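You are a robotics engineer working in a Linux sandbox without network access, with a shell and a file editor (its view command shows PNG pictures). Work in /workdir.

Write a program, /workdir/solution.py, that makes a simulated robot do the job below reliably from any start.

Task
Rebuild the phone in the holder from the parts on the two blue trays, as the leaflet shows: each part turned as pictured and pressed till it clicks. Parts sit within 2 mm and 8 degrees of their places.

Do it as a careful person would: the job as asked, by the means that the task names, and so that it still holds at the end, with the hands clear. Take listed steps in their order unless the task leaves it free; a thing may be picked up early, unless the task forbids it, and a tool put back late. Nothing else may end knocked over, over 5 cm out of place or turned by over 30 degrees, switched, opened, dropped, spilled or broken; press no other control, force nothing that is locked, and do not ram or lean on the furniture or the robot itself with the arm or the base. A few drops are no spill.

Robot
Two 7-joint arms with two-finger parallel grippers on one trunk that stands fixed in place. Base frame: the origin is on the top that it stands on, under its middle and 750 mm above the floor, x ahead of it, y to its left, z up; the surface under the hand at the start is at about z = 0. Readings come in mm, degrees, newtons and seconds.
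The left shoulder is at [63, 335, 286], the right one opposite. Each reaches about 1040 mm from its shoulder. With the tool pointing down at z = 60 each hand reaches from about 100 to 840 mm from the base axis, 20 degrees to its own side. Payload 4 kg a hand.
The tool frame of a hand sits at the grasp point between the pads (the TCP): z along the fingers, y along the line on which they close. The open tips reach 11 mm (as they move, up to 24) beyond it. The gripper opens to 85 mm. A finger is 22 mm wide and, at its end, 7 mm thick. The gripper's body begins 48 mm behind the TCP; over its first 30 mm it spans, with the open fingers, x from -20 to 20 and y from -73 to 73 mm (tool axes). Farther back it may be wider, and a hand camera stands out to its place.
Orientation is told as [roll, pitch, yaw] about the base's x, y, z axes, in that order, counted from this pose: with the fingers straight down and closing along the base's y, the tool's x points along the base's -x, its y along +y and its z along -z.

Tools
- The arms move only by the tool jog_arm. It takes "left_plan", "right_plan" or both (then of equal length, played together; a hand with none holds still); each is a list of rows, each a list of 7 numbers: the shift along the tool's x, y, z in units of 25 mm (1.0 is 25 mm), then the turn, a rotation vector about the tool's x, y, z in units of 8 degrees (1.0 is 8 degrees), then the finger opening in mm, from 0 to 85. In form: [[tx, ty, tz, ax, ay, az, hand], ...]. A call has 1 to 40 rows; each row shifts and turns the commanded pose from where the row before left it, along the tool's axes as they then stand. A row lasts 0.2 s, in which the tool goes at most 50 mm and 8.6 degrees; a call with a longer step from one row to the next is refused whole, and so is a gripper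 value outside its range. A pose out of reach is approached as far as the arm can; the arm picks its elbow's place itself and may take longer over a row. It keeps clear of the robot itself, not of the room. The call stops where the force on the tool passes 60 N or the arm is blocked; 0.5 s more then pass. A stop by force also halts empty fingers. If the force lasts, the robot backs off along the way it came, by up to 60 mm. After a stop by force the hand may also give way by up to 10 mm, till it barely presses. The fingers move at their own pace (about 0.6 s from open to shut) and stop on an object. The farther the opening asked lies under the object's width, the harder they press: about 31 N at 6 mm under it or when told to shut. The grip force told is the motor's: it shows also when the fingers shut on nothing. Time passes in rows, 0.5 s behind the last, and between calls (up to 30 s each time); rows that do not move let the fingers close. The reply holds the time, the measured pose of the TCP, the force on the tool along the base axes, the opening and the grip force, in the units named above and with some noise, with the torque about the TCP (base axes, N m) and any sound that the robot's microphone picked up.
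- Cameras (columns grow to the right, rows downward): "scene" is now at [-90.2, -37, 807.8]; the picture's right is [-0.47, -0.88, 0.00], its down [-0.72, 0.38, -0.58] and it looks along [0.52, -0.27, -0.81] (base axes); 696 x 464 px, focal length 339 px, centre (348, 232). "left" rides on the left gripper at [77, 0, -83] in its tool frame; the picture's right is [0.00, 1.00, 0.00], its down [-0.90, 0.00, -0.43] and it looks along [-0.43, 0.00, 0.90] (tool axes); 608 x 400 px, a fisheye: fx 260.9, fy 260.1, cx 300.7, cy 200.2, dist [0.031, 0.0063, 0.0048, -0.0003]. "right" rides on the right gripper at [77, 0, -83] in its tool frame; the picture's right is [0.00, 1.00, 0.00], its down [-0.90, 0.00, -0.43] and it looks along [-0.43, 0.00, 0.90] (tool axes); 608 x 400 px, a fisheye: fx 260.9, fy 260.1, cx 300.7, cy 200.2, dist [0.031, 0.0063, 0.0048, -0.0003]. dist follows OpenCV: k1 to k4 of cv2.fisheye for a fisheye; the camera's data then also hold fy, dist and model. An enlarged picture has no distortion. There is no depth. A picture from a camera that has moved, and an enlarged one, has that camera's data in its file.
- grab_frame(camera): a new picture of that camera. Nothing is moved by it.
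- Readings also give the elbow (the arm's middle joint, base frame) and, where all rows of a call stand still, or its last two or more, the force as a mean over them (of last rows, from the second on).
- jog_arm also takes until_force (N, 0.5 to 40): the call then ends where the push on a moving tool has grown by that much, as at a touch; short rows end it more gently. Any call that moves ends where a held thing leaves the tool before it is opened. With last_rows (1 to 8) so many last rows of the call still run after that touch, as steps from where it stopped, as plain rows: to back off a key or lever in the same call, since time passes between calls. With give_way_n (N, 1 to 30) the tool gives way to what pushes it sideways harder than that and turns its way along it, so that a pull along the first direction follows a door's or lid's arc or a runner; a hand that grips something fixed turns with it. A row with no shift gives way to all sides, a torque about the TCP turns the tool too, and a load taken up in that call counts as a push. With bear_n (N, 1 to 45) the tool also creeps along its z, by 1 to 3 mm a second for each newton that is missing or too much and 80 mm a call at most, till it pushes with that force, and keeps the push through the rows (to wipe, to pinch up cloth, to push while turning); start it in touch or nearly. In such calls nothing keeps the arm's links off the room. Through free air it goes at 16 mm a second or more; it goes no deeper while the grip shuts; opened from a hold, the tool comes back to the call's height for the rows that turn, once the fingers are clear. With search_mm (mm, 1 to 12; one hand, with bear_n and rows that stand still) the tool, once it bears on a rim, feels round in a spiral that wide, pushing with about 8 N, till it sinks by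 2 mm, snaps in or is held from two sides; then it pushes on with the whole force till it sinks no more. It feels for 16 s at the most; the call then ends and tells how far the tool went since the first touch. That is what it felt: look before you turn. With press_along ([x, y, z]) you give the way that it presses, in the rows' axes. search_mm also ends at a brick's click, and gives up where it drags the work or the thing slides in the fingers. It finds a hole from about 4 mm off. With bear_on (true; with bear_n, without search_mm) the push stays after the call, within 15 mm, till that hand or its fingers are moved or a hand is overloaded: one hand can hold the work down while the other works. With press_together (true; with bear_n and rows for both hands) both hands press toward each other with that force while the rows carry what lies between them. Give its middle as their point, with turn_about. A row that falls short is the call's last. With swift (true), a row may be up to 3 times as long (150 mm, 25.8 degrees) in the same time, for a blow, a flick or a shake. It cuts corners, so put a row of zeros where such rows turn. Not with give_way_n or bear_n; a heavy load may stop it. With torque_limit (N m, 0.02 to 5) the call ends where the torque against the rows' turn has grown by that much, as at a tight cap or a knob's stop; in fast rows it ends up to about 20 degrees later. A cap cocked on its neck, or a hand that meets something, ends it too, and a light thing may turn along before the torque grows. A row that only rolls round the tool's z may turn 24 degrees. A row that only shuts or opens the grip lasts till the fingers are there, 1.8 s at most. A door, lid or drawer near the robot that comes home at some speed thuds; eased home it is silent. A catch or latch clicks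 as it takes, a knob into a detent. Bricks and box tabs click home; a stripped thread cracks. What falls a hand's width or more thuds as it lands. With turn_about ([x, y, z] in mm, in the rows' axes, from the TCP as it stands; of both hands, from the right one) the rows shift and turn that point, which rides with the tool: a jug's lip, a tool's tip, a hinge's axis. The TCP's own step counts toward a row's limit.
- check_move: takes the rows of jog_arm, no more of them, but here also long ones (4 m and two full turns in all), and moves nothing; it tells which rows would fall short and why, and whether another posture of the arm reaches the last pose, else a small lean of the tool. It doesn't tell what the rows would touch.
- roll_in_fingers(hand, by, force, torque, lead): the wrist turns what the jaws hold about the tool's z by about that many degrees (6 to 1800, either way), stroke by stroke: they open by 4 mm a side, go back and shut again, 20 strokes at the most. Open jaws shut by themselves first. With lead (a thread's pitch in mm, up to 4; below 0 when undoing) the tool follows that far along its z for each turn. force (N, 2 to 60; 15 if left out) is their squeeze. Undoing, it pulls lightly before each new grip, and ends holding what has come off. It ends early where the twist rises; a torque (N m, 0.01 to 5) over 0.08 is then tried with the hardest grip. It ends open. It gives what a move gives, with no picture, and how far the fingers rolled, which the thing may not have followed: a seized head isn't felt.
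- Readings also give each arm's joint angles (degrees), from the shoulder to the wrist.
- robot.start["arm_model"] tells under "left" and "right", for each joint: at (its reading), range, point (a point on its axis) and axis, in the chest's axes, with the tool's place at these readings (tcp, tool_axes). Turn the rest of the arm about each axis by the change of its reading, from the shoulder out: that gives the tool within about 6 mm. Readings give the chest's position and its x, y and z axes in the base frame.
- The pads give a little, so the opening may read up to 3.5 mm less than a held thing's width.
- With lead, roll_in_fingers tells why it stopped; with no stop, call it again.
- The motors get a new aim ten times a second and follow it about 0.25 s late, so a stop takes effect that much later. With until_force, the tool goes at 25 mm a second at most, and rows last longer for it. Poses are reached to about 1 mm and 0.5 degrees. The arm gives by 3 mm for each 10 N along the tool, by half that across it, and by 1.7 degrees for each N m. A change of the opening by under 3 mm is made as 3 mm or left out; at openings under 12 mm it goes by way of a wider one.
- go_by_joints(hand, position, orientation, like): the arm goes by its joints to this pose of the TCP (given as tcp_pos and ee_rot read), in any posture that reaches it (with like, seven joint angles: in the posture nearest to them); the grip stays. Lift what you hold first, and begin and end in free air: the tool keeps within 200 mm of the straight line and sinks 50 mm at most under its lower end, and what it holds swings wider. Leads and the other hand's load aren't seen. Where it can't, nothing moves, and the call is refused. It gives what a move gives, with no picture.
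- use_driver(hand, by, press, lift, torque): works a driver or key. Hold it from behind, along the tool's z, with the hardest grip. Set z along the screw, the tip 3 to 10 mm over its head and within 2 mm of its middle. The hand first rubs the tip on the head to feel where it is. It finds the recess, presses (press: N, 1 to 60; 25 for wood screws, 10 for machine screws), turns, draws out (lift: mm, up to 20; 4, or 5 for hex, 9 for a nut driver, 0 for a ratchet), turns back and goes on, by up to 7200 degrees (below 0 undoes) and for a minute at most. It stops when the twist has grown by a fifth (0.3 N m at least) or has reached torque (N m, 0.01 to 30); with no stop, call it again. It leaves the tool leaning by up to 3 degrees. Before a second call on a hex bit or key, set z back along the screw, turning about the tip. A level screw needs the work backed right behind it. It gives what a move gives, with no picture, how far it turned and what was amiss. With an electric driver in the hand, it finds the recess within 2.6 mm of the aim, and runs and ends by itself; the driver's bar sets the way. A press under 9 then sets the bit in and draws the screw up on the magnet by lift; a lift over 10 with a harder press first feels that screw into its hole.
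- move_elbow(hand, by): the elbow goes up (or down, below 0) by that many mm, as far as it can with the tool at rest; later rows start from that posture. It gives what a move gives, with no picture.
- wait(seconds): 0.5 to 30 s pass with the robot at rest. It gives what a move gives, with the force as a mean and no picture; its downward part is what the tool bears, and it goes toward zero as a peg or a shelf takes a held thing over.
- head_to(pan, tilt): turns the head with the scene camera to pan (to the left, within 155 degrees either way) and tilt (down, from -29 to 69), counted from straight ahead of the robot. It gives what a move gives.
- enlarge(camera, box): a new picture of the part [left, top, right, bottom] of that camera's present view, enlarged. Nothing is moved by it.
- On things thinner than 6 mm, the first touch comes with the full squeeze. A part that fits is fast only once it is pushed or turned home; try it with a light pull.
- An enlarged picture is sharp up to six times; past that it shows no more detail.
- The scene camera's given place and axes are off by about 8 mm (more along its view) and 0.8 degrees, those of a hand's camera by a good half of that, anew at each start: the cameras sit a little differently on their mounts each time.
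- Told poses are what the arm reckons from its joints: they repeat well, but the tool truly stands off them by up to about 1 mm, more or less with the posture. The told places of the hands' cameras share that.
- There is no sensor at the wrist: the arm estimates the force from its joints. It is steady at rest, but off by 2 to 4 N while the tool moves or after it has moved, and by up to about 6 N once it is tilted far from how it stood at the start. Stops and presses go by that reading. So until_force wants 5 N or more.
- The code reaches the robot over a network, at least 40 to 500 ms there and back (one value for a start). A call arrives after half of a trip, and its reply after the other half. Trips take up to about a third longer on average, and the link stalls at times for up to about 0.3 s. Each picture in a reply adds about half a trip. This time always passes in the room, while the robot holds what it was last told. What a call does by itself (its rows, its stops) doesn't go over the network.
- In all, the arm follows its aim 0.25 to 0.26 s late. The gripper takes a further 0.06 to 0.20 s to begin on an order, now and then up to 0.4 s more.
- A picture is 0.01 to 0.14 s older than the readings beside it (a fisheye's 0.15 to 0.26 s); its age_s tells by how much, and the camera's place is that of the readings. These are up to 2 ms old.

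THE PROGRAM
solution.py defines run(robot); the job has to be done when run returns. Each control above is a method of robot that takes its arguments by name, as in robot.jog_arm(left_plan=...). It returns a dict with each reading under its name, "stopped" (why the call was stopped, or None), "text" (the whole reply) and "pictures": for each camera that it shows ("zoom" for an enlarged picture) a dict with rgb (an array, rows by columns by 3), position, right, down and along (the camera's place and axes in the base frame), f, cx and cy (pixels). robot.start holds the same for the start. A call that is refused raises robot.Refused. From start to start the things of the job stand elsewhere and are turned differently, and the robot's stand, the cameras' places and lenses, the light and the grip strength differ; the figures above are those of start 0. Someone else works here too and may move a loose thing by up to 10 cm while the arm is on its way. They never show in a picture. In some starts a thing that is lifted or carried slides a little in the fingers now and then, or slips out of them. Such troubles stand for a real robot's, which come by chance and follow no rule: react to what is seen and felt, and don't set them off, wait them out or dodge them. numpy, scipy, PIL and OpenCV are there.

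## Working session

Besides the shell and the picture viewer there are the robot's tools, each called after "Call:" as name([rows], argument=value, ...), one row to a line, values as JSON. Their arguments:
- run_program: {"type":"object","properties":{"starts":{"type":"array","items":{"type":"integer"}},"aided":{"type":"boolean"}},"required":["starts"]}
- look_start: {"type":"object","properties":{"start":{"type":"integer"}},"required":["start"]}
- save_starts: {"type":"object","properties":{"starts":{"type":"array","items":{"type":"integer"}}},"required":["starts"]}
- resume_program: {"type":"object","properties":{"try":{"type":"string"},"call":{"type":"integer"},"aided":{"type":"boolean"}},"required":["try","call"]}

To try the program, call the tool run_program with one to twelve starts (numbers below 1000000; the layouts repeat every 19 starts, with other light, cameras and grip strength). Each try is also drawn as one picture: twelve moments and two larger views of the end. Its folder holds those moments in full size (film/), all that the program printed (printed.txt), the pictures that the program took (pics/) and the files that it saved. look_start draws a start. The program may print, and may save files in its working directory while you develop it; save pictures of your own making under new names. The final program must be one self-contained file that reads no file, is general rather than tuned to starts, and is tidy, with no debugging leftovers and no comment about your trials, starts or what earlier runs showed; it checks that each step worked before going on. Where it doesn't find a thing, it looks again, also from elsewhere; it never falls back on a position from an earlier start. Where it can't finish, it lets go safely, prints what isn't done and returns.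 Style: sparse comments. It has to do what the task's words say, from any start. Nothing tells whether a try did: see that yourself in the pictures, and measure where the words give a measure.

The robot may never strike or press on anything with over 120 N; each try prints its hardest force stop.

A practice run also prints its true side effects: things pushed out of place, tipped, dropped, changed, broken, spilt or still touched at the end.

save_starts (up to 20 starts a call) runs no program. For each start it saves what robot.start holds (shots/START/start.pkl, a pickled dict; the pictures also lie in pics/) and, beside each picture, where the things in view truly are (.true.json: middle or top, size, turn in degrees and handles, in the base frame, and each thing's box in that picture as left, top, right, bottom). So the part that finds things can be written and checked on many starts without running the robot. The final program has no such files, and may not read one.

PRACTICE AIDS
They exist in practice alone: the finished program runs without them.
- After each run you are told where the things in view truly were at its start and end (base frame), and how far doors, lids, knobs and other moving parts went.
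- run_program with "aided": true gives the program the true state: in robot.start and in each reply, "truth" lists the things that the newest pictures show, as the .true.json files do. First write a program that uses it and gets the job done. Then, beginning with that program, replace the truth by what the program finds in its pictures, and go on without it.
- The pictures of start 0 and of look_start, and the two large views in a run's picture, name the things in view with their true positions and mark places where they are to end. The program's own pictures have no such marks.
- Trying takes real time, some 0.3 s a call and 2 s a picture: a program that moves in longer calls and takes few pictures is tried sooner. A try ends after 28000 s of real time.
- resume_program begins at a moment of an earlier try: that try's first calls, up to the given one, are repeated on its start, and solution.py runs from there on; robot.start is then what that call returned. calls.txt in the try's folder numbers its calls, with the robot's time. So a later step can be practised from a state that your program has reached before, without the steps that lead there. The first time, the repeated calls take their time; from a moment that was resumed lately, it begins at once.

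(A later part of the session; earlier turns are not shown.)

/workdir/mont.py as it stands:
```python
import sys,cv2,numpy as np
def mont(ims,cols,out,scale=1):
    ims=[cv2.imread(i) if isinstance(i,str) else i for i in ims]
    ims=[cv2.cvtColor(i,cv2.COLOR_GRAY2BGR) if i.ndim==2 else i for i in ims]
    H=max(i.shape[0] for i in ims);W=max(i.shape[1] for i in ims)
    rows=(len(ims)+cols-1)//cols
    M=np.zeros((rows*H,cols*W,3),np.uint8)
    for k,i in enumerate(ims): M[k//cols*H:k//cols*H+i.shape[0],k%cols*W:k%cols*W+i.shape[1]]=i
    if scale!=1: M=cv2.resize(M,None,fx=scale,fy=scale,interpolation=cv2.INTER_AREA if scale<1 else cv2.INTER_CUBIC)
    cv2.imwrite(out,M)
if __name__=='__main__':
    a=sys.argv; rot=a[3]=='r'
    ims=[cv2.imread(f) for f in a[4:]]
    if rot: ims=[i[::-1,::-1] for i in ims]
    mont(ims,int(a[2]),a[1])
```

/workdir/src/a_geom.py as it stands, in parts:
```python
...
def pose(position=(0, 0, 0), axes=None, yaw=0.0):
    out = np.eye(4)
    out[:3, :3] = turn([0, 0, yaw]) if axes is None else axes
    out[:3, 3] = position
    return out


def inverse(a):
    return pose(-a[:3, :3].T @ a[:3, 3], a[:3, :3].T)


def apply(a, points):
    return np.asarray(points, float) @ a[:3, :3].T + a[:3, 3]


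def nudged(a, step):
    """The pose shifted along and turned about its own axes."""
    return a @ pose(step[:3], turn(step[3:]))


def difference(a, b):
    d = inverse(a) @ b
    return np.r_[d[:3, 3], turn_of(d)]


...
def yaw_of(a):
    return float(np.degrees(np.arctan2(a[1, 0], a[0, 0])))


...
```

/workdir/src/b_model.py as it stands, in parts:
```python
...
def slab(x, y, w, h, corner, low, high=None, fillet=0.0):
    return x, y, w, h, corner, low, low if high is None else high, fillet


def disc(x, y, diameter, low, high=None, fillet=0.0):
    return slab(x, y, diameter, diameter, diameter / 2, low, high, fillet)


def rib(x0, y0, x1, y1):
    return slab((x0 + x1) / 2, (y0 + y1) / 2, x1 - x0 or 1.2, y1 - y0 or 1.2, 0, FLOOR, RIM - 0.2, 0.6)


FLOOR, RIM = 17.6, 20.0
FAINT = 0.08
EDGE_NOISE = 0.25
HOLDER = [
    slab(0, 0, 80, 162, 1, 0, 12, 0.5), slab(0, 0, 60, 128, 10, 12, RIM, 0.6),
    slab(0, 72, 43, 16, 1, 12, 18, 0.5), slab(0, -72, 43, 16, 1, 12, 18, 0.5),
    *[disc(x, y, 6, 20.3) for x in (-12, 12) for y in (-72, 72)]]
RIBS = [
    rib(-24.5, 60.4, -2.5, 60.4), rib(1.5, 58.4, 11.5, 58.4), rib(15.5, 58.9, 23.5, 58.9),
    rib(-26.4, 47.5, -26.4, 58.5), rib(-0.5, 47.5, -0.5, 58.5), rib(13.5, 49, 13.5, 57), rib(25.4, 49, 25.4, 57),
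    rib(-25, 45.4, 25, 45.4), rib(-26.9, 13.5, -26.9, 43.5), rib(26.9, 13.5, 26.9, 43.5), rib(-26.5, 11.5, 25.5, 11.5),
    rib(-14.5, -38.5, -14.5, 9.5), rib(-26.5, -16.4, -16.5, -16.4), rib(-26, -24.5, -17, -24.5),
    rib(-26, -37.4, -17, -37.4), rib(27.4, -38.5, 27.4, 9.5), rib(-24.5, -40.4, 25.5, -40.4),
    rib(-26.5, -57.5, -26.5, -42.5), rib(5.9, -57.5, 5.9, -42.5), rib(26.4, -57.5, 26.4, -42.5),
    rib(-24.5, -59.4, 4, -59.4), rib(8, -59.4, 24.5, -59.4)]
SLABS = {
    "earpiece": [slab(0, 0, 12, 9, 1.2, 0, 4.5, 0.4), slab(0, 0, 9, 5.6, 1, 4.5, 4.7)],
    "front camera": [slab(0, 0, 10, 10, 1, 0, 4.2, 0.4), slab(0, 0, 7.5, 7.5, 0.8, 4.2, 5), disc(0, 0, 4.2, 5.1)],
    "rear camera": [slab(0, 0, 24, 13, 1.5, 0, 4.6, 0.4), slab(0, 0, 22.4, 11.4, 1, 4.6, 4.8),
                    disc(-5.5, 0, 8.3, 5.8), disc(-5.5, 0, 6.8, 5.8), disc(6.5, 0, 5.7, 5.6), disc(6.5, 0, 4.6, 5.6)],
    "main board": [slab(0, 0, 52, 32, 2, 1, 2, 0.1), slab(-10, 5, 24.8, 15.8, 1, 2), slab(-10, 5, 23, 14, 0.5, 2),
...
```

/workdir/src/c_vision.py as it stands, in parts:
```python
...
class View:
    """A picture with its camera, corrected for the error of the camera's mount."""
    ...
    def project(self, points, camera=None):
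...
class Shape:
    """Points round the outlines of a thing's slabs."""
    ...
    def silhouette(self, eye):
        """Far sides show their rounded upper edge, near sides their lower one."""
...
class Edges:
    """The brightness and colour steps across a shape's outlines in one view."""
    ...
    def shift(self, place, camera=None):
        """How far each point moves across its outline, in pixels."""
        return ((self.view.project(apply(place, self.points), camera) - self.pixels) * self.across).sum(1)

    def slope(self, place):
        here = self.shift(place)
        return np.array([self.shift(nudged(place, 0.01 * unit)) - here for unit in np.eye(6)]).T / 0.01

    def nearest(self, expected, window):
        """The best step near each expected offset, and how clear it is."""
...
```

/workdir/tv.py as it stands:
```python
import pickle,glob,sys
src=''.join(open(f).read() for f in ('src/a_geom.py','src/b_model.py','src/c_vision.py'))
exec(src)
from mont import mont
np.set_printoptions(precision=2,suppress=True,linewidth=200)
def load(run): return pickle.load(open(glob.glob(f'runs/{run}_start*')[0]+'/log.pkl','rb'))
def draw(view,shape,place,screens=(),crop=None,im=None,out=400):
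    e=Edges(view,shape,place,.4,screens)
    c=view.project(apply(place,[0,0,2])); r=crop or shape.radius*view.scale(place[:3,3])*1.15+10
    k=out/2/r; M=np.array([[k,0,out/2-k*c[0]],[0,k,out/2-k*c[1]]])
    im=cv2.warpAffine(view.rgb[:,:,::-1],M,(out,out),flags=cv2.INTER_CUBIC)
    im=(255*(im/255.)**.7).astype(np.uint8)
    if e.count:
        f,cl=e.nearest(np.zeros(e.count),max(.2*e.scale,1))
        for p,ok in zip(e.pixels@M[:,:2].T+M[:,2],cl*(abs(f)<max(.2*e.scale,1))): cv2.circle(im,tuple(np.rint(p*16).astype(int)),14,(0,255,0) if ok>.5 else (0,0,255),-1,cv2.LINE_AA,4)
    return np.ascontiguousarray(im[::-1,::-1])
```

View /workdir/tmp/a.png

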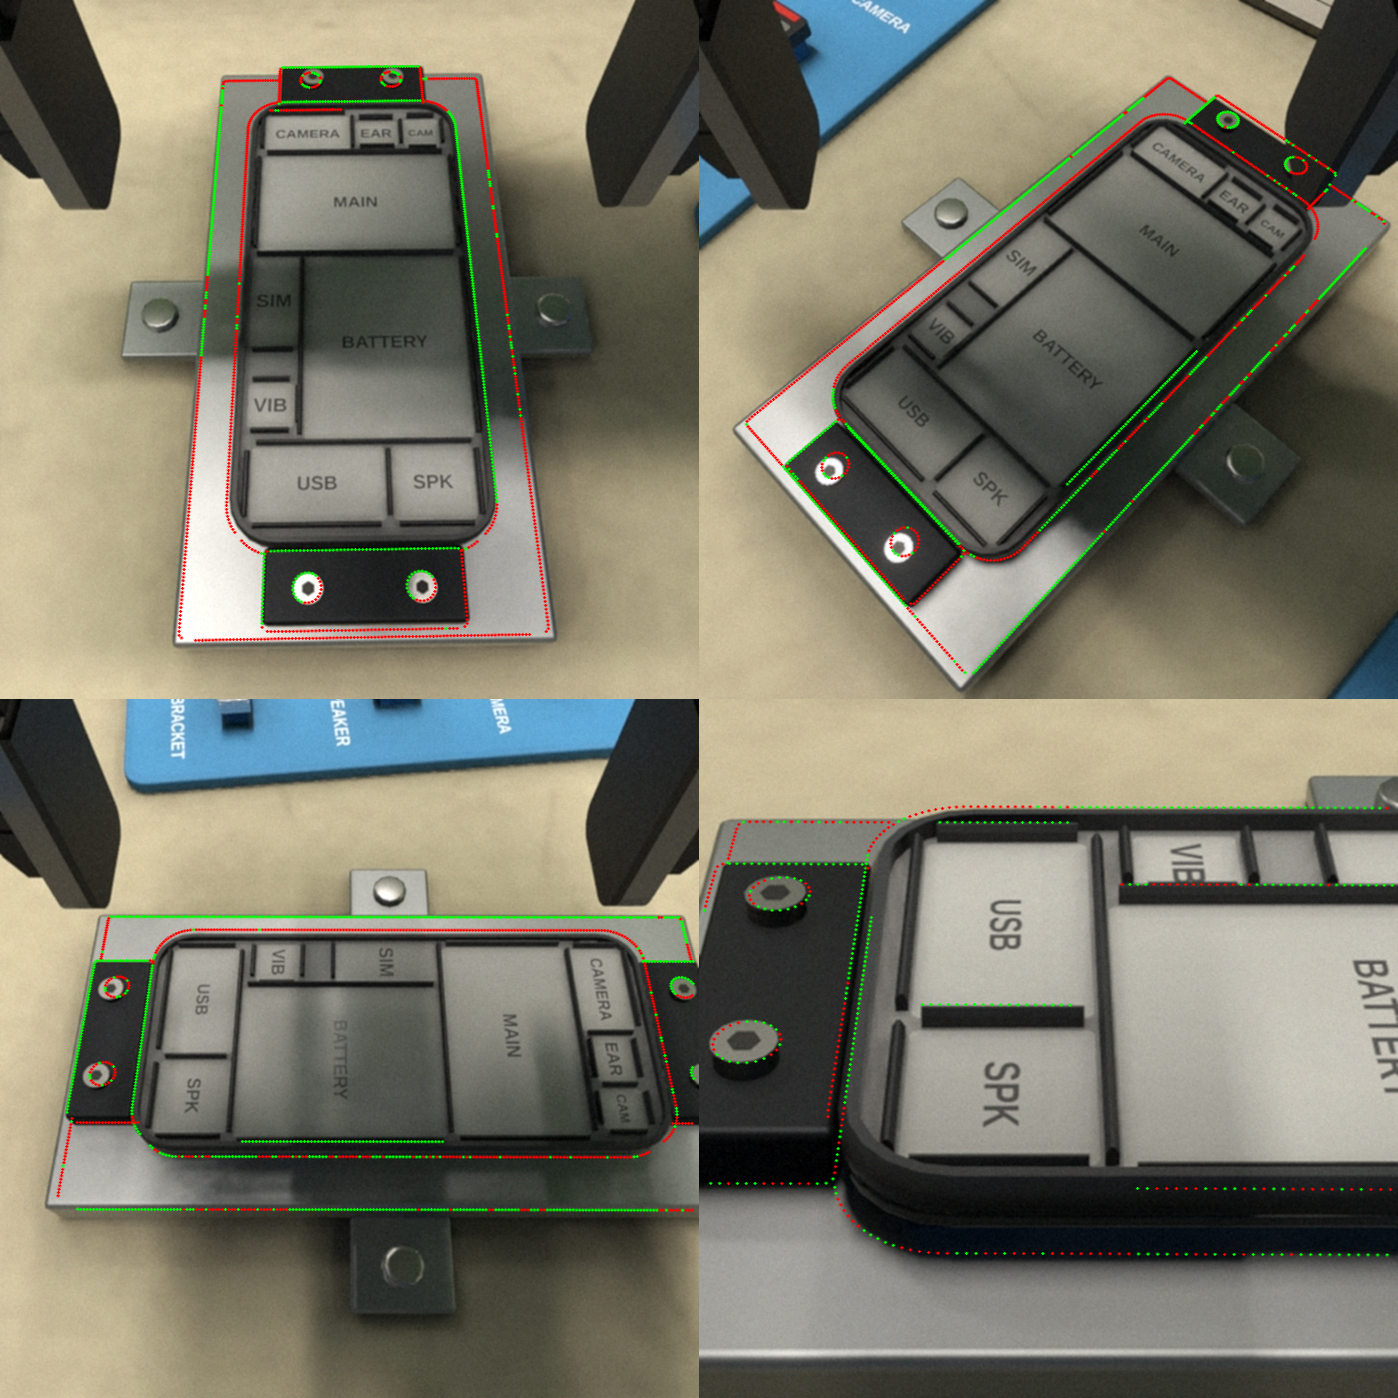

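```bash
cd /workdir && cat > mb.py <<'E'
exec(open('tv.py').read())
import copy
def bundle(views,hands,slabs,place,mounts,windows=(1,.6,.4,.3,.2,.2),shift_sd=.25,mount_sd=(3,.4),slab_sd=(1,1,1.5,1.5,.7,1,1,.3),free=None,screens=(),shifts=None,pose_sd=(1,1,.01,.01,.01,1),tie=None):
    slabs=np.array(slabs,float); s0=slabs.copy(); mounts=np.array(mounts,float); m0=mounts.copy(); shifts=np.zeros((len(views),3)) if shifts is None else shifts.copy()
    ns=slabs.size; N=ns+12+3*len(views)+6; p0=place.copy()
    sd=np.tile(slab_sd,(len(slabs),1)).astype(float)
    if free is not None: sd=sd*np.where(free,1,1e-3)
    flat=slabs[:,5]==slabs[:,6]; round_=(slabs[:,2]==slabs[:,3])&(slabs[:,4]==slabs[:,2]/2)
    sd[slabs[:,4]==0,4]=1e-3; sd[slabs[:,7]==0,7]=1e-3
    for w in windows:
        S=Shape(slabs,.5); H=np.zeros((N,N)); b=np.zeros(N); stat=np.zeros((len(slabs),3))
        for i,(v,h) in enumerate(zip(views,hands)):
            v.camera=pose(shifts[i])@nudged(v.told,mounts[h])
            e=Edges(v,S,place,2*w,screens)
            if not e.count: continue
            eye=apply(inverse(place),v.camera[:3,3]); P=S.silhouette(eye)
            idx=np.array([np.argmin(np.abs(P-p).sum(1)+100*(S.slab!=k)) for p,k in zip(e.points,e.slab)])
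            width=max(w*e.scale,5*w); f,cl=e.nearest(np.zeros(e.count),width)
            ag=cl*np.clip(1-(f/(1.5*width))**2,0,1)**2; wt=ag/(.25*max(e.scale,5))**2
            J=np.zeros((e.count,N)); n=S.normal[idx]; ax,ay=abs(n.T)
            def sh(**d):
                T=copy.copy(S)
                for k,val in d.items(): setattr(T,k,getattr(S,k)+val)
                return ((v.project(apply(place,T.silhouette(eye)[idx]))-e.pixels)*e.across).sum(1)/.01
            out=sh(xy=.01*S.normal)
            cols=[out*n[:,0],out*n[:,1],out*ax/2,out*ay/2,out*(1-ax-ay),sh(low=.01),sh(high=.01),sh(fillet=.01)]
            for k,c in enumerate(cols): J[np.arange(e.count),e.slab*8+k]=c
            for k in range(6): J[:,ns+6*h+k]=e.shift(place,nudged(v.camera,.01*np.eye(6)[k]))/.01
            for k in range(3): J[:,ns+12+3*i+k]=e.shift(place,pose(.01*np.eye(3)[k])@v.camera)/.01
            J[:,-6:]=e.slope(place)
            H+=J.T*wt@J; b+=J.T@(wt*f)
            np.add.at(stat,e.slab,np.c_[np.ones(e.count),ag,ag*(f/e.scale)**2])
        pr=np.r_[sd.ravel(),np.tile(np.repeat(mount_sd,3),2),np.full(shifts.size,shift_sd),pose_sd]
        H+=np.diag(1/pr**2); b-=np.r_[(slabs-s0).ravel(),(mounts-m0).ravel(),shifts.ravel(),difference(p0,place)]/pr**2
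        def con(terms,val=0):
            r=np.zeros(N)
            for (k,j),c in terms: r[k*8+j]+=c
            H[:]+=1e5*np.outer(r,r); b[:]-=1e5*r*(r[:ns]@slabs.ravel()-val)
        for k in range(len(slabs)):
            if flat[k]: con([((k,5),1),((k,6),-1)])
            if round_[k]: con([((k,2),1),((k,3),-1)]); con([((k,2),.5),((k,4),-1)])
        for t in tie or []: con(t)
        d=np.linalg.solve(H,b)
        slabs+=d[:ns].reshape(-1,8); mounts+=d[ns:ns+12].reshape(2,6); shifts+=d[ns+12:-6].reshape(-1,3); place=nudged(place,d[-6:])
        slabs[:,4]=np.clip(slabs[:,4],0,np.minimum(slabs[:,2],slabs[:,3])/2); slabs[:,7]=slabs[:,7].clip(0)
        slabs[s0[:,4]==0,4]=0
    for i,(v,h) in enumerate(zip(views,hands)): v.camera=pose(shifts[i])@nudged(v.told,mounts[h])
    for s,t in zip(slabs,stat): print(s,'n',int(t[0]),'share %.2f rms %.3f'%(t[1]/max(t[0],1),np.sqrt(t[2]/max(t[1],1e-6))))
    return slabs,place,mounts,shifts
def over(v,S,place,k=1.15,screens=()):
    e=Edges(v,S,place,.4,screens); im=cv2.resize(v.rgb[:,:,::-1],None,fx=k,fy=k,interpolation=cv2.INTER_CUBIC); im=(255*(im/255.)**.7).astype(np.uint8)
    if e.count:
        f,cl=e.nearest(np.zeros(e.count),max(.2*e.scale,1))
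        for p,ok in zip((e.pixels+.5)*k-.5,cl*(abs(f)<max(.2*e.scale,1))): cv2.circle(im,tuple(np.rint(p*16).astype(int)),14,(0,255,0) if ok>.5 else (0,0,255),-1,cv2.LINE_AA,4)
    return np.ascontiguousarray(im[::-1,::-1])
E
cat > tmp/bundle.py <<'E'
exec(open('mb.py').read())
m,sh,V=pickle.load(open('tmp/ba.pkl','rb'))
HO=[slab(0,0,80,163,1,12),slab(0,0,59,127,9,12,FLOOR),slab(0,0,59,127,9,RIM),
    slab(0,71.5,43,15,1,12,18,.5),slab(0,-71.5,43,15,1,12,18,.5),*[disc(x,y,6,20.3) for x in(-12,12) for y in(-71.3,71.3)]]
views=[View(l[2]) for l in V]; hands=[0 if l[1]=='right' else 1 for l in V]
g=pose((298.4,-49.1,0),yaw=-89.85)
sl=np.array(HO+RIBS); free=np.ones(sl.shape,bool); free[len(HO):,5]=0; free[0,:2]=0
tie=[[((k,6),1),((k+1,6),-1)] for k in range(len(HO),len(sl)-1)]+[[((k,7),1),((k+1,7),-1)] for k in range(len(HO),len(sl)-1)]
sl,g,m,sh=bundle(views,hands,sl,g,m,shifts=sh,free=free,tie=tie,windows=(.7,.7,.5,.4,.3,.2,.2))
print(g[:3,3],yaw_of(g),m,sh)
pickle.dump((sl,g,m,sh),open('tmp/hb.pkl','wb'))
S=Shape(sl)
mont([over(views[i],S,g) for i in (3,7,14,13)],2,'tmp/a.png')
E
python tmp/bundle.py
```

```text
[  0.     0.    81.55 165.45   0.71  11.79  11.79   0.  ] n 7147 share 0.67 rms 0.121
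[ -0.14  -0.3   59.67 127.68  10.12  12.69  18.16   0.  ] n 7679 share 0.52 rms 0.131
[ -0.32  -0.03  58.93 126.89  10.31  19.58  19.58   0.  ] n 8028 share 0.72 rms 0.113
[-0.18 71.99 43.4  14.91  1.04 11.75 17.98  0.36] n 961 share 0.80 rms 0.085
[ -0.26 -72.2   43.57  15.53   0.93  11.95  17.95   0.85] n 2966 share 0.65 rms 0.113
[-11.98 -71.57   5.53   5.53   2.77  20.2   20.2    0.  ] n 494 share 0.27 rms 0.143
[-11.98  71.68   4.63   4.63   2.31  20.49  20.49   0.  ] n 176 share 0.53 rms 0.141
[ 11.99 -71.63   5.44   5.44   2.72  20.17  20.17   0.  ] n 494 share 0.30 rms 0.129
[11.87 72.9   6.19  6.19  3.09 20.19 20.19  0.  ] n 204 share 0.80 rms 0.106
[-13.5   60.5   22.     1.32   0.    17.6   19.48   0.8 ] n 457 share 0.60 rms 0.110
[ 6.5  58.32 10.    1.11  0.   17.6  19.48  0.8 ] n 214 share 0.83 rms 0.089
[19.5  58.79  8.    1.07  0.   17.6  19.48  0.8 ] n 158 share 0.77 rms 0.089
[-26.77  53.     0.65  11.     0.    17.6   19.48   0.81] n 252 share 0.59 rms 0.104
[-0.57 53.    1.33 11.    0.   17.6  19.47  0.81] n 271 share 0.74 rms 0.091
[13.38 53.    1.2   8.    0.   17.6  19.47  0.81] n 195 share 0.78 rms 0.106
[25.37 53.    1.12  8.    0.   17.6  19.47  0.81] n 150 share 0.80 rms 0.114
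[ 0.   45.39 50.    1.19  0.   17.6  19.47  0.81] n 1275 share 0.79 rms 0.094
[-27.29  28.5    0.65  30.     0.    17.6   19.47   0.81] n 831 share 0.59 rms 0.115
[26.95 28.5   1.3  30.    0.   17.6  19.47  0.81] n 673 share 0.58 rms 0.134
[-0.5  11.32 52.    1.25  0.   17.6  19.47  0.81] n 1854 share 0.91 rms 0.064
[-14.53 -14.5    1.31  48.     0.    17.6   19.47   0.81] n 1795 share 0.74 rms 0.072
[-21.5  -16.7   10.     1.19   0.    17.6   19.47   0.81] n 304 share 0.96 rms 0.052
[-21.5  -24.71   9.     1.22   0.    17.6   19.47   0.81] n 255 share 0.97 rms 0.043
[-21.5  -37.7    9.     1.27   0.    17.6   19.46   0.81] n 291 share 0.94 rms 0.058
[ 27.35 -14.5    1.1   48.     0.    17.6   19.46   0.81] n 1308 share 0.60 rms 0.112
[  0.5  -40.7   50.     1.28   0.    17.6   19.46   0.81] n 1695 share 0.93 rms 0.059
[-26.77 -50.     0.81  15.     0.    17.6   19.46   0.81] n 433 share 0.58 rms 0.152
[  5.89 -50.     1.14  15.     0.    17.6   19.46   0.81] n 453 share 0.84 rms 0.078
[ 26.33 -50.     1.06  15.     0.    17.6   19.46   0.81] n 268 share 0.84 rms 0.097
[-10.25 -59.63  28.5    1.18   0.    17.6   19.46   0.81] n 821 share 0.88 rms 0.083
[ 16.25 -59.64  16.5    1.14   0.    17.6   19.46   0.81] n 446 share 0.85 rms 0.096
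[298.56 -49.16  -0.  ] -89.94926183713066 [[ 1.71 -2.95 -4.65  0.05 -0.06  0.26]
 [-2.73 -6.02 -0.27 -0.3   0.22 -0.1 ]] [[-0.19  0.28  0.2 ]
 [ 0.23  0.    0.27]
 [ 0.11  0.07  0.15]
 [ 0.3   0.18 -0.54]
 [-0.47 -0.09  0.3 ]
 [-0.17 -0.34  0.53]
 [-0.27  0.05  0.58]
 [-0.27 -0.    0.23]
 [-0.3   0.19 -0.02]
 [-0.03 -0.22  0.43]
 [ 0.06 -0.46  0.73]
 [ 0.14 -0.11  0.62]
 [-0.12  0.67 -0.21]
 [-0.04  0.29 -0.18]
 [ 0.12  0.75 -0.52]
 [-0.15 -0.74  0.55]
 [ 0.17 -0.2  -0.01]
 [-0.04 -0.18 -0.32]
 [-0.02 -0.04 -0.63]
 [ 0.15 -0.19  0.26]
 [ 0.16 -0.16 -0.16]
 [ 0.33  0.12 -0.53]
 [ 0.27  0.13 -0.88]
 [-0.4  -0.02  0.04]
 [ 0.1  -0.01 -0.17]
 [ 0.13  0.01  0.  ]
 [ 0.17  0.03  0.12]]
```

View /workdir/tmp/a.png

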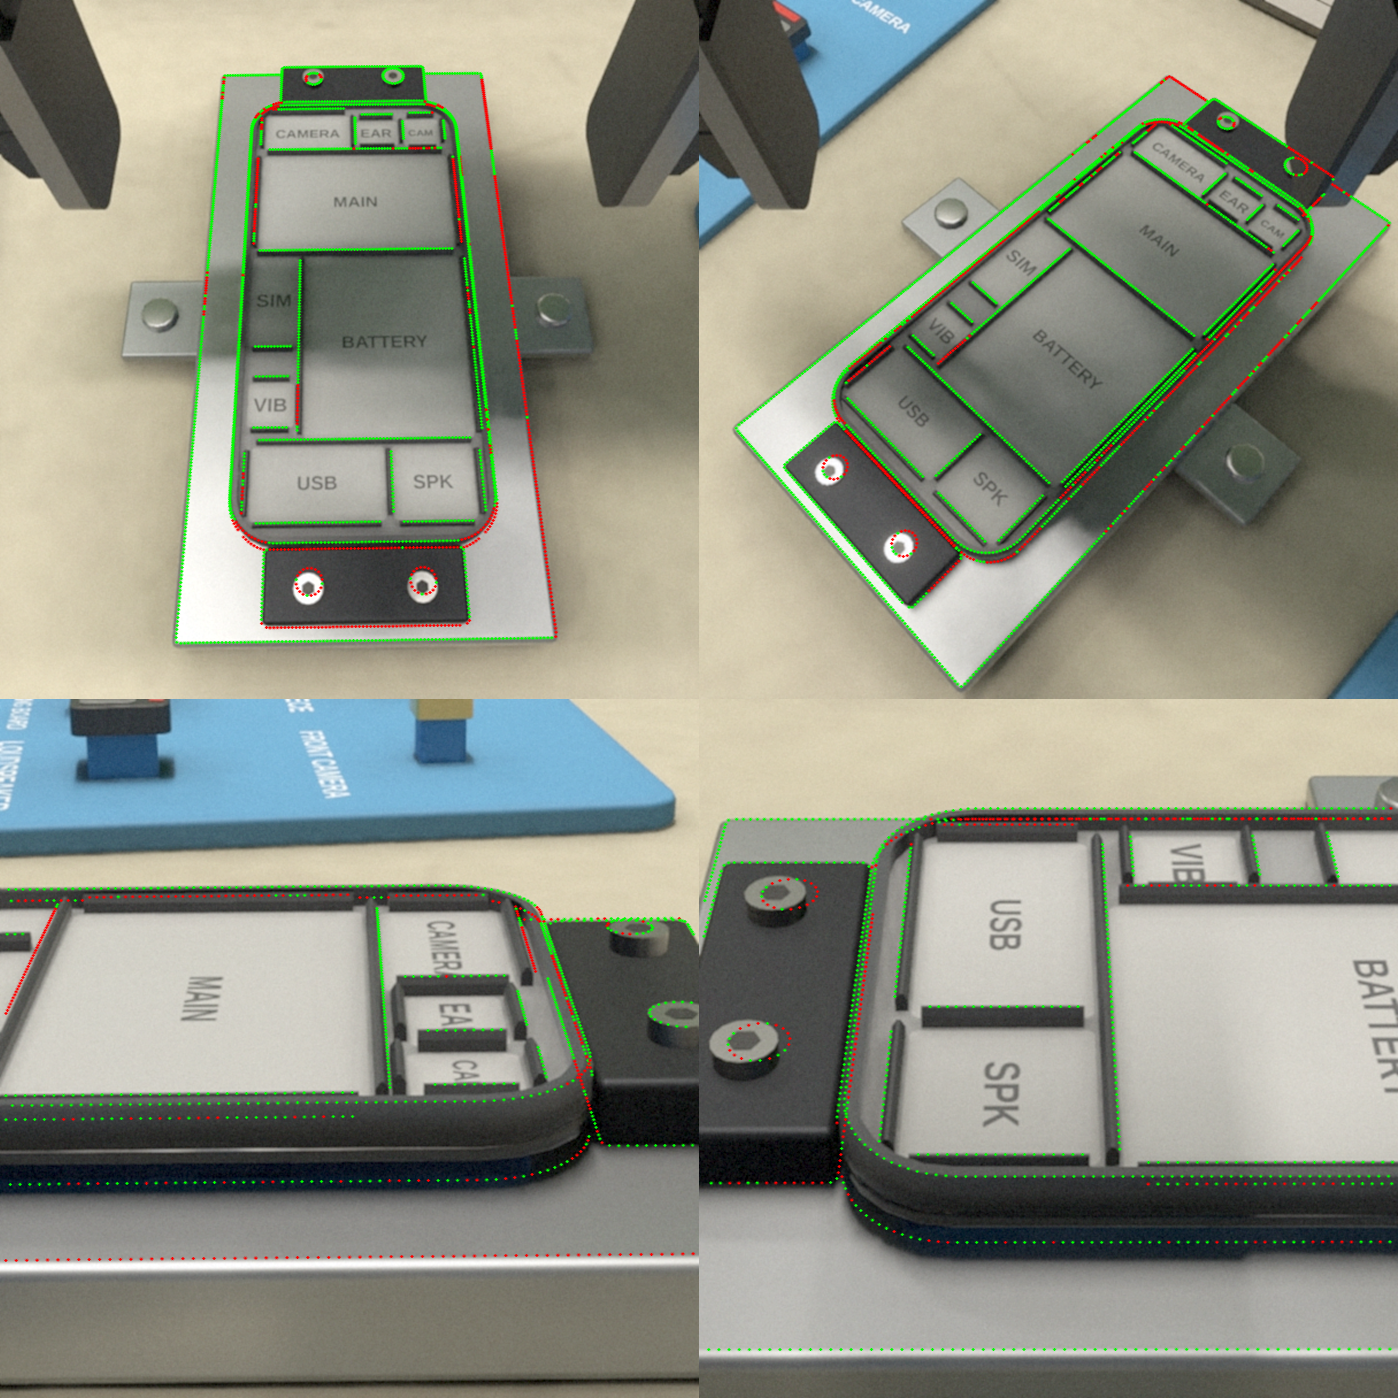

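```bash
cd /workdir && cat > tmp/bundle.py <<'E'
exec(open('mb.py').read())
m,sh,V=pickle.load(open('tmp/ba.pkl','rb'))
HO=[slab(0,0,81.6,165.6,1,11.9),slab(0,0,59.6,127.6,10,12.5,FLOOR-.1),slab(0,0,59,127,10,19.6),
    slab(0,72.2,43.6,15.4,1,12,18,.5),slab(0,-72.2,43.6,15.4,1,12,18,.5),*[disc(x,y,6,20.2) for x in(-12,12) for y in(-72.9,72.9)]]
views=[View(l[2]) for l in V]; hands=[0 if l[1]=='right' else 1 for l in V]
g=pose((298.45,-49.05,0),yaw=-89.95)
sl=np.array(HO+RIBS); sl[len(HO):,6]=19.5; free=np.ones(sl.shape,bool); free[len(HO):,5]=0; free[0,:2]=0; free[1,6]=0
tie=[[((k,6),1),((k+1,6),-1)] for k in range(len(HO),len(sl)-1)]+[[((k,7),1),((k+1,7),-1)] for k in range(len(HO),len(sl)-1)]
sl,g,m,sh=bundle(views,hands,sl,g,m,shifts=sh,free=free,tie=tie,windows=(.5,.4,.3,.3,.2,.2,.2))
print(g[:3,3],yaw_of(g),m,sh)
pickle.dump((sl,g,m,sh),open('tmp/hb.pkl','wb'))
S=Shape(sl)
mont([over(views[i],S,g) for i in (0,2,10,13)],2,'tmp/a.png')
E
python tmp/bundle.py
```

```text
[  0.     0.    81.45 165.94   0.74  11.72  11.72   0.  ] n 7169 share 0.70 rms 0.114
[ -0.01  -0.2   59.98 128.49  10.95  13.09  17.5    0.  ] n 7660 share 0.55 rms 0.114
[ -0.22  -0.18  58.93 126.85  10.58  19.65  19.64   0.  ] n 8025 share 0.66 rms 0.127
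[-0.1  71.84 43.45 14.93  1.16 11.76 18.03  0.42] n 955 share 0.80 rms 0.081
[ -0.14 -72.5   43.52  15.11   0.92  12.06  17.98   0.69] n 2968 share 0.69 rms 0.104
[-12.07 -73.24   6.13   6.13   3.07  20.28  20.28   0.  ] n 540 share 0.92 rms 0.078
[-12.09  72.75   6.21   6.21   3.11  20.28  20.28   0.  ] n 238 share 0.89 rms 0.082
[ 11.86 -73.24   6.12   6.12   3.06  20.21  20.21   0.  ] n 542 share 0.92 rms 0.076
[11.94 72.77  6.21  6.21  3.1  20.22 20.22  0.  ] n 203 share 0.85 rms 0.075
[-13.5   60.32  22.     1.27   0.    17.6   19.57   0.9 ] n 919 share 0.70 rms 0.101
[ 6.5  58.21 10.    1.06  0.   17.6  19.57  0.9 ] n 460 share 0.88 rms 0.078
[19.5  58.71  8.    1.    0.   17.6  19.57  0.9 ] n 329 share 0.85 rms 0.080
[-26.55  53.     1.14  11.     0.    17.6   19.57   0.9 ] n 507 share 0.63 rms 0.121
[-0.5  53.    1.26 11.    0.   17.6  19.57  0.9 ] n 541 share 0.79 rms 0.103
[13.45 53.    1.22  8.    0.   17.6  19.57  0.9 ] n 390 share 0.75 rms 0.096
[25.39 53.    1.21  8.    0.   17.6  19.57  0.9 ] n 315 share 0.83 rms 0.094
[ 0.   45.23 50.    1.19  0.   17.6  19.57  0.9 ] n 2551 share 0.86 rms 0.077
[-27.01  28.5    1.16  30.     0.    17.6   19.57   0.9 ] n 1663 share 0.68 rms 0.115
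[26.87 28.5   1.14 30.    0.   17.6  19.56  0.9 ] n 1173 share 0.74 rms 0.095
[-0.5  11.19 52.    1.19  0.   17.6  19.56  0.9 ] n 3734 share 0.93 rms 0.061
[-14.51 -14.5    1.24  48.     0.    17.6   19.56   0.9 ] n 3016 share 0.79 rms 0.094
[-21.5  -16.82  10.     1.18   0.    17.6   19.56   0.91] n 585 share 0.95 rms 0.062
[-21.5  -24.82   9.     1.19   0.    17.6   19.56   0.91] n 509 share 0.94 rms 0.047
[-21.5  -37.8    9.     1.17   0.    17.6   19.56   0.91] n 581 share 0.95 rms 0.055
[ 27.35 -14.5    1.19  48.     0.    17.6   19.55   0.91] n 1783 share 0.58 rms 0.136
[  0.5  -40.8   50.     1.18   0.    17.6   19.55   0.91] n 3412 share 0.96 rms 0.047
[-26.54 -50.     1.22  15.     0.    17.6   19.55   0.91] n 866 share 0.69 rms 0.118
[  5.94 -50.     1.24  15.     0.    17.6   19.55   0.91] n 905 share 0.84 rms 0.086
[ 26.36 -50.     1.19  15.     0.    17.6   19.55   0.91] n 604 share 0.81 rms 0.092
[-10.25 -59.77  28.5    1.2    0.    17.6   19.55   0.91] n 1614 share 0.94 rms 0.054
[ 16.25 -59.78  16.5    1.19   0.    17.6   19.55   0.91] n 874 share 0.91 rms 0.056
[298.75 -49.05  -0.  ] -90.00207671014037 [[ 1.92 -2.65 -4.65  0.12 -0.12  0.29]
 [-2.82 -5.22  0.01 -0.09  0.28 -0.04]] [[ 0.05  0.17 -0.34]
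 [ 0.17 -0.02  0.33]
 [-0.04 -0.07  0.39]
 [ 0.1   0.16 -0.21]
 [-0.31  0.05  0.02]
 [-0.16 -0.33  0.45]
 [-0.29 -0.07  0.65]
 [-0.25  0.04  0.19]
 [-0.24  0.27 -0.02]
 [ 0.08  0.1  -0.16]
 [ 0.11 -0.35  0.27]
 [ 0.2  -0.07  0.42]
 [-0.09  0.59 -0.15]
 [-0.    0.19 -0.09]
 [ 0.1  -0.09 -0.26]
 [-0.17 -0.67  0.34]
 [ 0.16 -0.13 -0.13]
 [-0.07 -0.09 -0.3 ]
 [ 0.04  0.05 -0.48]
 [ 0.2  -0.07  0.2 ]
 [ 0.05 -0.12  0.02]
 [ 0.16  0.21 -0.28]
 [ 0.19  0.25 -0.68]
 [-0.4   0.07  0.04]
 [ 0.11 -0.23 -0.33]
 [ 0.14 -0.05  0.06]
 [ 0.15  0.21  0.23]]
```

View /workdir/tmp/a.png

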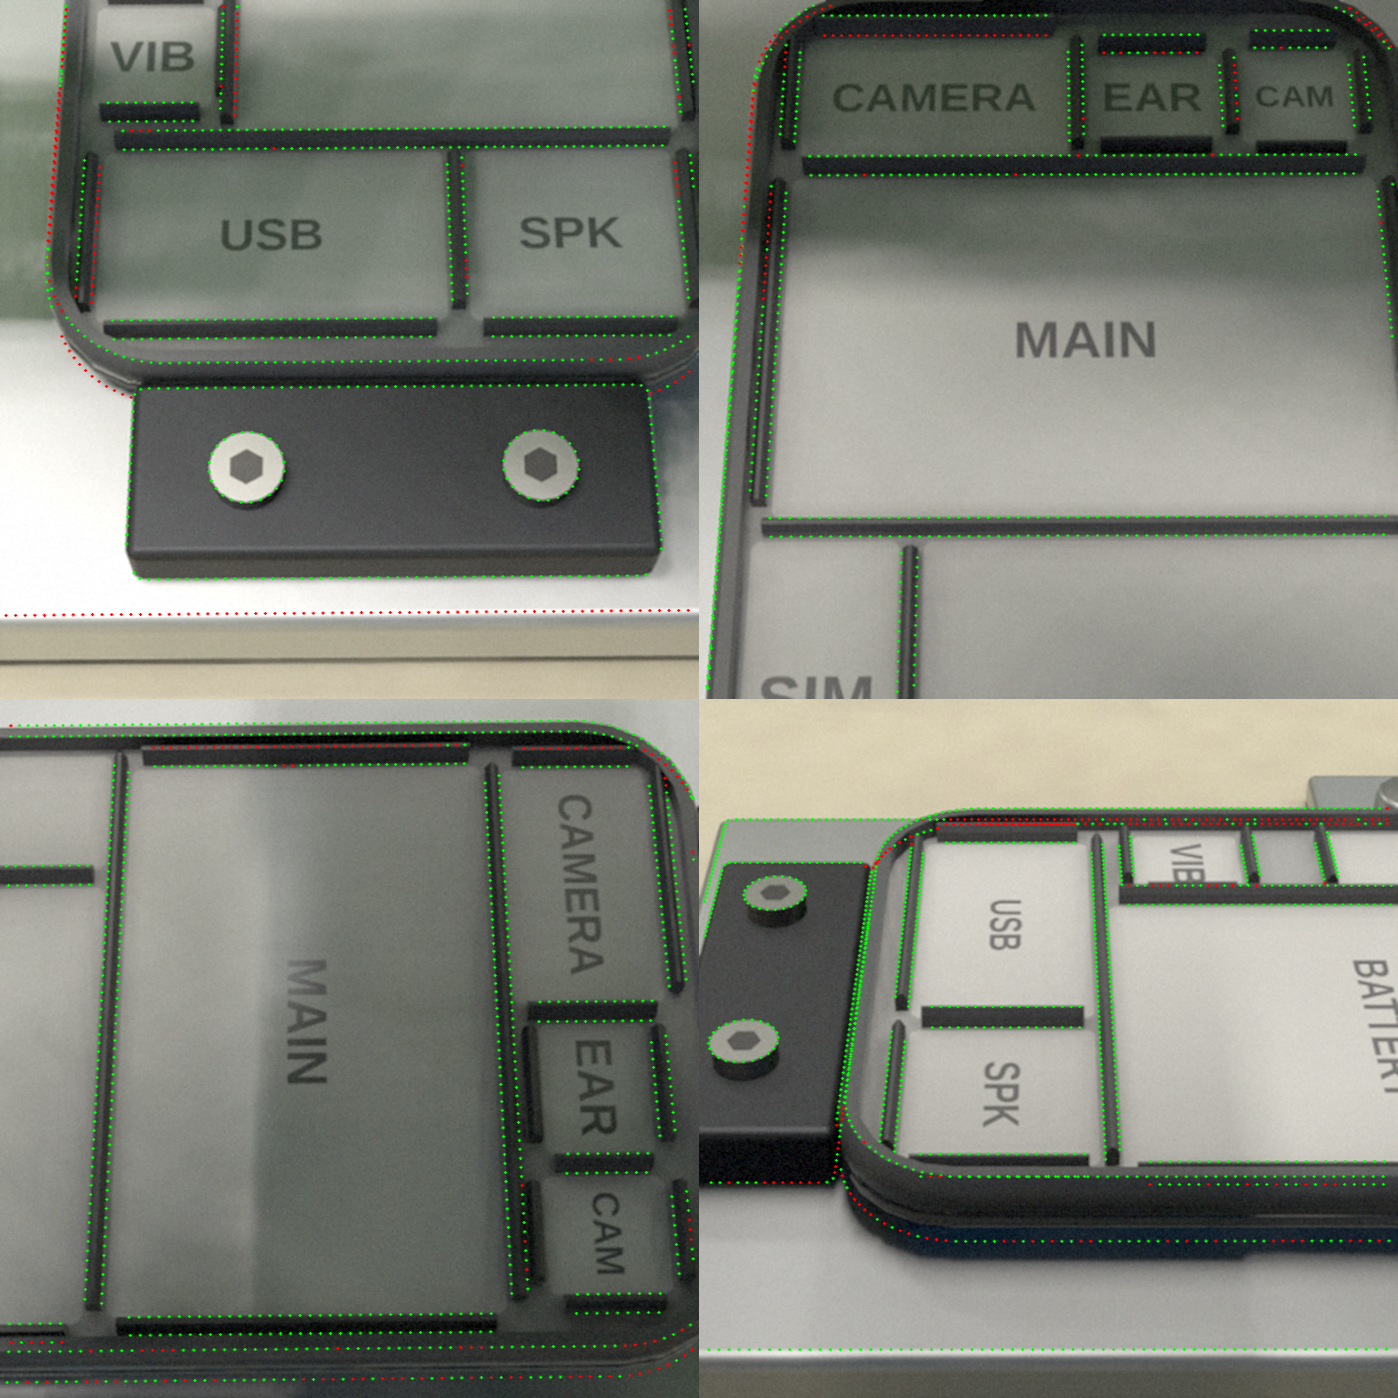

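```bash
cd /workdir && python - <<'E'
import re
s=open('src/b_model.py').read()
a=s.index('def rib('); b=s.index('SLABS = {')
s=s[:a]+'''def rib(x0, y0, x1, y1):
    return slab((x0 + x1) / 2, (y0 + y1) / 2, x1 - x0 or 1.2, y1 - y0 or 1.2, 0, FLOOR, RIM, 0.9)


FLOOR, RIM = 17.6, 19.6
FAINT = 0.08
EDGE_NOISE = 0.25
HOLDER = [
    slab(0, 0, 81.5, 166, 0.8, 11.8), slab(0, 0, 59, 127, 10.5, RIM),
    *[slab(0, y, 43.5, 15, 1, 12, 18, 0.55) for y in (-72.2, 72.2)],
    *[disc(x, y, 6.15, 20.25) for x in (-12, 12) for y in (-73, 73)]]
RIBS = [
    rib(-24.5, 60.5, -2.5, 60.5), rib(1.5, 58.4, 11.5, 58.4), rib(15.5, 58.9, 23.5, 58.9),
    rib(1.5, 47.6, 11.5, 47.6), rib(15.5, 47.1, 23.5, 47.1),
    rib(-26.45, 47.5, -26.45, 58.5), rib(-0.5, 47.5, -0.5, 58.5), rib(13.5, 49, 13.5, 57), rib(25.45, 49, 25.45, 57),
    rib(-25, 45.45, 25, 45.45), rib(-26.95, 13.5, -26.95, 43.5), rib(26.95, 13.5, 26.95, 43.5),
    rib(-26.5, 11.45, 25.5, 11.45), rib(-14.45, -38.5, -14.45, 9.5), rib(-26.5, -16.55, -16.5, -16.55),
    rib(-26, -24.6, -17, -24.6), rib(-26, -37.5, -17, -37.5), rib(27.4, -38.5, 27.4, 9.5),
    rib(-24.5, -40.55, 25.5, -40.55), rib(-26.45, -57.5, -26.45, -42.5), rib(6, -57.5, 6, -42.5),
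    rib(26.45, -57.5, 26.45, -42.5), rib(-24.5, -59.5, 4, -59.5), rib(8, -59.5, 24.5, -59.5)]
'''+s[b:]
open('src/b_model.py','w').write(s)
E
cat > tmp/pb.py <<'E'
exec(open('mb.py').read())
m=np.array([[1.92,-2.65,-4.65,.12,-.12,.29],[-2.82,-5.22,0.01,-.09,.28,-.04]])
PARTS={'rear camera':[345,220],'earpiece':[352,158],'front camera':[358,98],'shield can':[289,214],'charging board':[294,152],'loudspeaker':[302,92],'sim reader':[234,208],'vibration motor':[240,146],'port bracket':[247,86],'main board':[287,-196],'slim battery':[289,-273],'flex strip':[199,-268],'board cover':[203,-191],'teal back cover':[241,-352]}
L=load('006')[:20]+load('006')[31:34]+load('009')
ims=[]
for k,(n,X) in enumerate(PARTS.items()):
    if not any(a in n for a in sys.argv[1:]): continue
    S=Shape(SLABS[n]); g=pose((*X,13.2),yaw=-84 if k<9 else -93)
    ls=[l for l in L if l[0]==n]; hands=[0 if l[1]=='right' else 1 for l in ls]
    views=[View(l[2],m[h]) for l,h in zip(ls,hands)]
    g=fit(views[:1] if k<13 else views[-1:],S,g,[3,3,.01,.01,.01,3],reach=3,swing=2).place
    sh=[]
    for v in views:
        s=fit([v],S,g,[3,3,.01,.01,.01,.01],reach=3); sh.append(g[:3,3]-s.place[:3,3])
    sh=np.array(sh); print(n,sh.ravel())
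    sl=np.array(SLABS[n]); free=np.ones(sl.shape,bool); free[0,[0,1,5]]=0
    sl,g,_,sh=bundle(views,hands,sl,g,m,shifts=sh,free=free,shift_sd=.5,mount_sd=(.001,.001),windows=(.5,.4,.3,.3,.2,.2),pose_sd=(1,1,1,.01,.01,1),slab_sd=(.5,.5,.7,.7,.5,.7,.7,.3))
    print(g[:3,3],sh.ravel())
    ims+=[draw(v,Shape(sl,.6),g,out=460) for v in views][-3:]
mont(ims,3,'tmp/a.png')
E
python tmp/pb.py rear earp front
```

```text
rear camera [ 0.    0.    0.   -0.7   0.5   0.   -0.08 -0.76 -0.   -0.38  0.37  0.  ]
[ 0.   -0.   23.9  12.76  1.58 -0.    4.34  0.34] n 568 share 0.87 rms 0.054
[ 0.01  0.01 22.34 11.35  1.11  4.59  4.72  0.  ] n 512 share 0.94 rms 0.031
[-5.5  -0.01  8.27  8.27  4.13  6.13  6.13  0.  ] n 208 share 0.96 rms 0.038
[-5.49  0.    6.53  6.53  3.27  6.16  6.16  0.  ] n 160 share 0.99 rms 0.018
[6.5  0.01 5.65 5.65 2.83 5.52 5.52 0.  ] n 144 share 0.92 rms 0.058
[6.51 0.02 4.41 4.41 2.21 5.53 5.53 0.  ] n 112 share 0.98 rms 0.028
[345.43 220.51  13.45] [ 0.12 -0.33  0.32 -0.23  0.18 -0.02 -0.07  0.16 -0.29  0.15  0.08 -0.08]
earpiece [ 0.    0.    0.   -1.51 -0.04  0.   -0.69 -1.43  0.   -0.55 -0.21  0.  ]
[-0.    0.   11.92  8.93  1.31  0.    4.33  0.33] n 320 share 0.97 rms 0.019
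[0.   0.   8.97 5.5  1.1  4.26 4.32 0.  ] n 216 share 0.99 rms 0.018
[351.78 158.93  13.79] [ 0.43  0.09 -0.02 -0.25  0.05 -0.33 -0.38 -0.06 -0.05  0.09 -0.1   0.26]
front camera [ 0.   -0.    0.   -0.96  0.36  0.   -0.2  -0.88  0.   -0.68  0.24  0.  ]
[ 0.   -0.    9.79  9.73  0.9   0.    4.28  0.29] n 290 share 0.86 rms 0.073
[-0.03  0.02  7.47  7.48  0.8   4.41  4.87  0.  ] n 224 share 0.98 rms 0.027
[-0.02  0.03  4.11  4.11  2.06  5.08  5.08  0.  ] n 96 share 0.98 rms 0.025
[358.24  99.28  13.5 ] [ 0.16 -0.25  0.43 -0.23  0.14 -0.15 -0.13  0.12 -0.17  0.16  0.05 -0.18]
```

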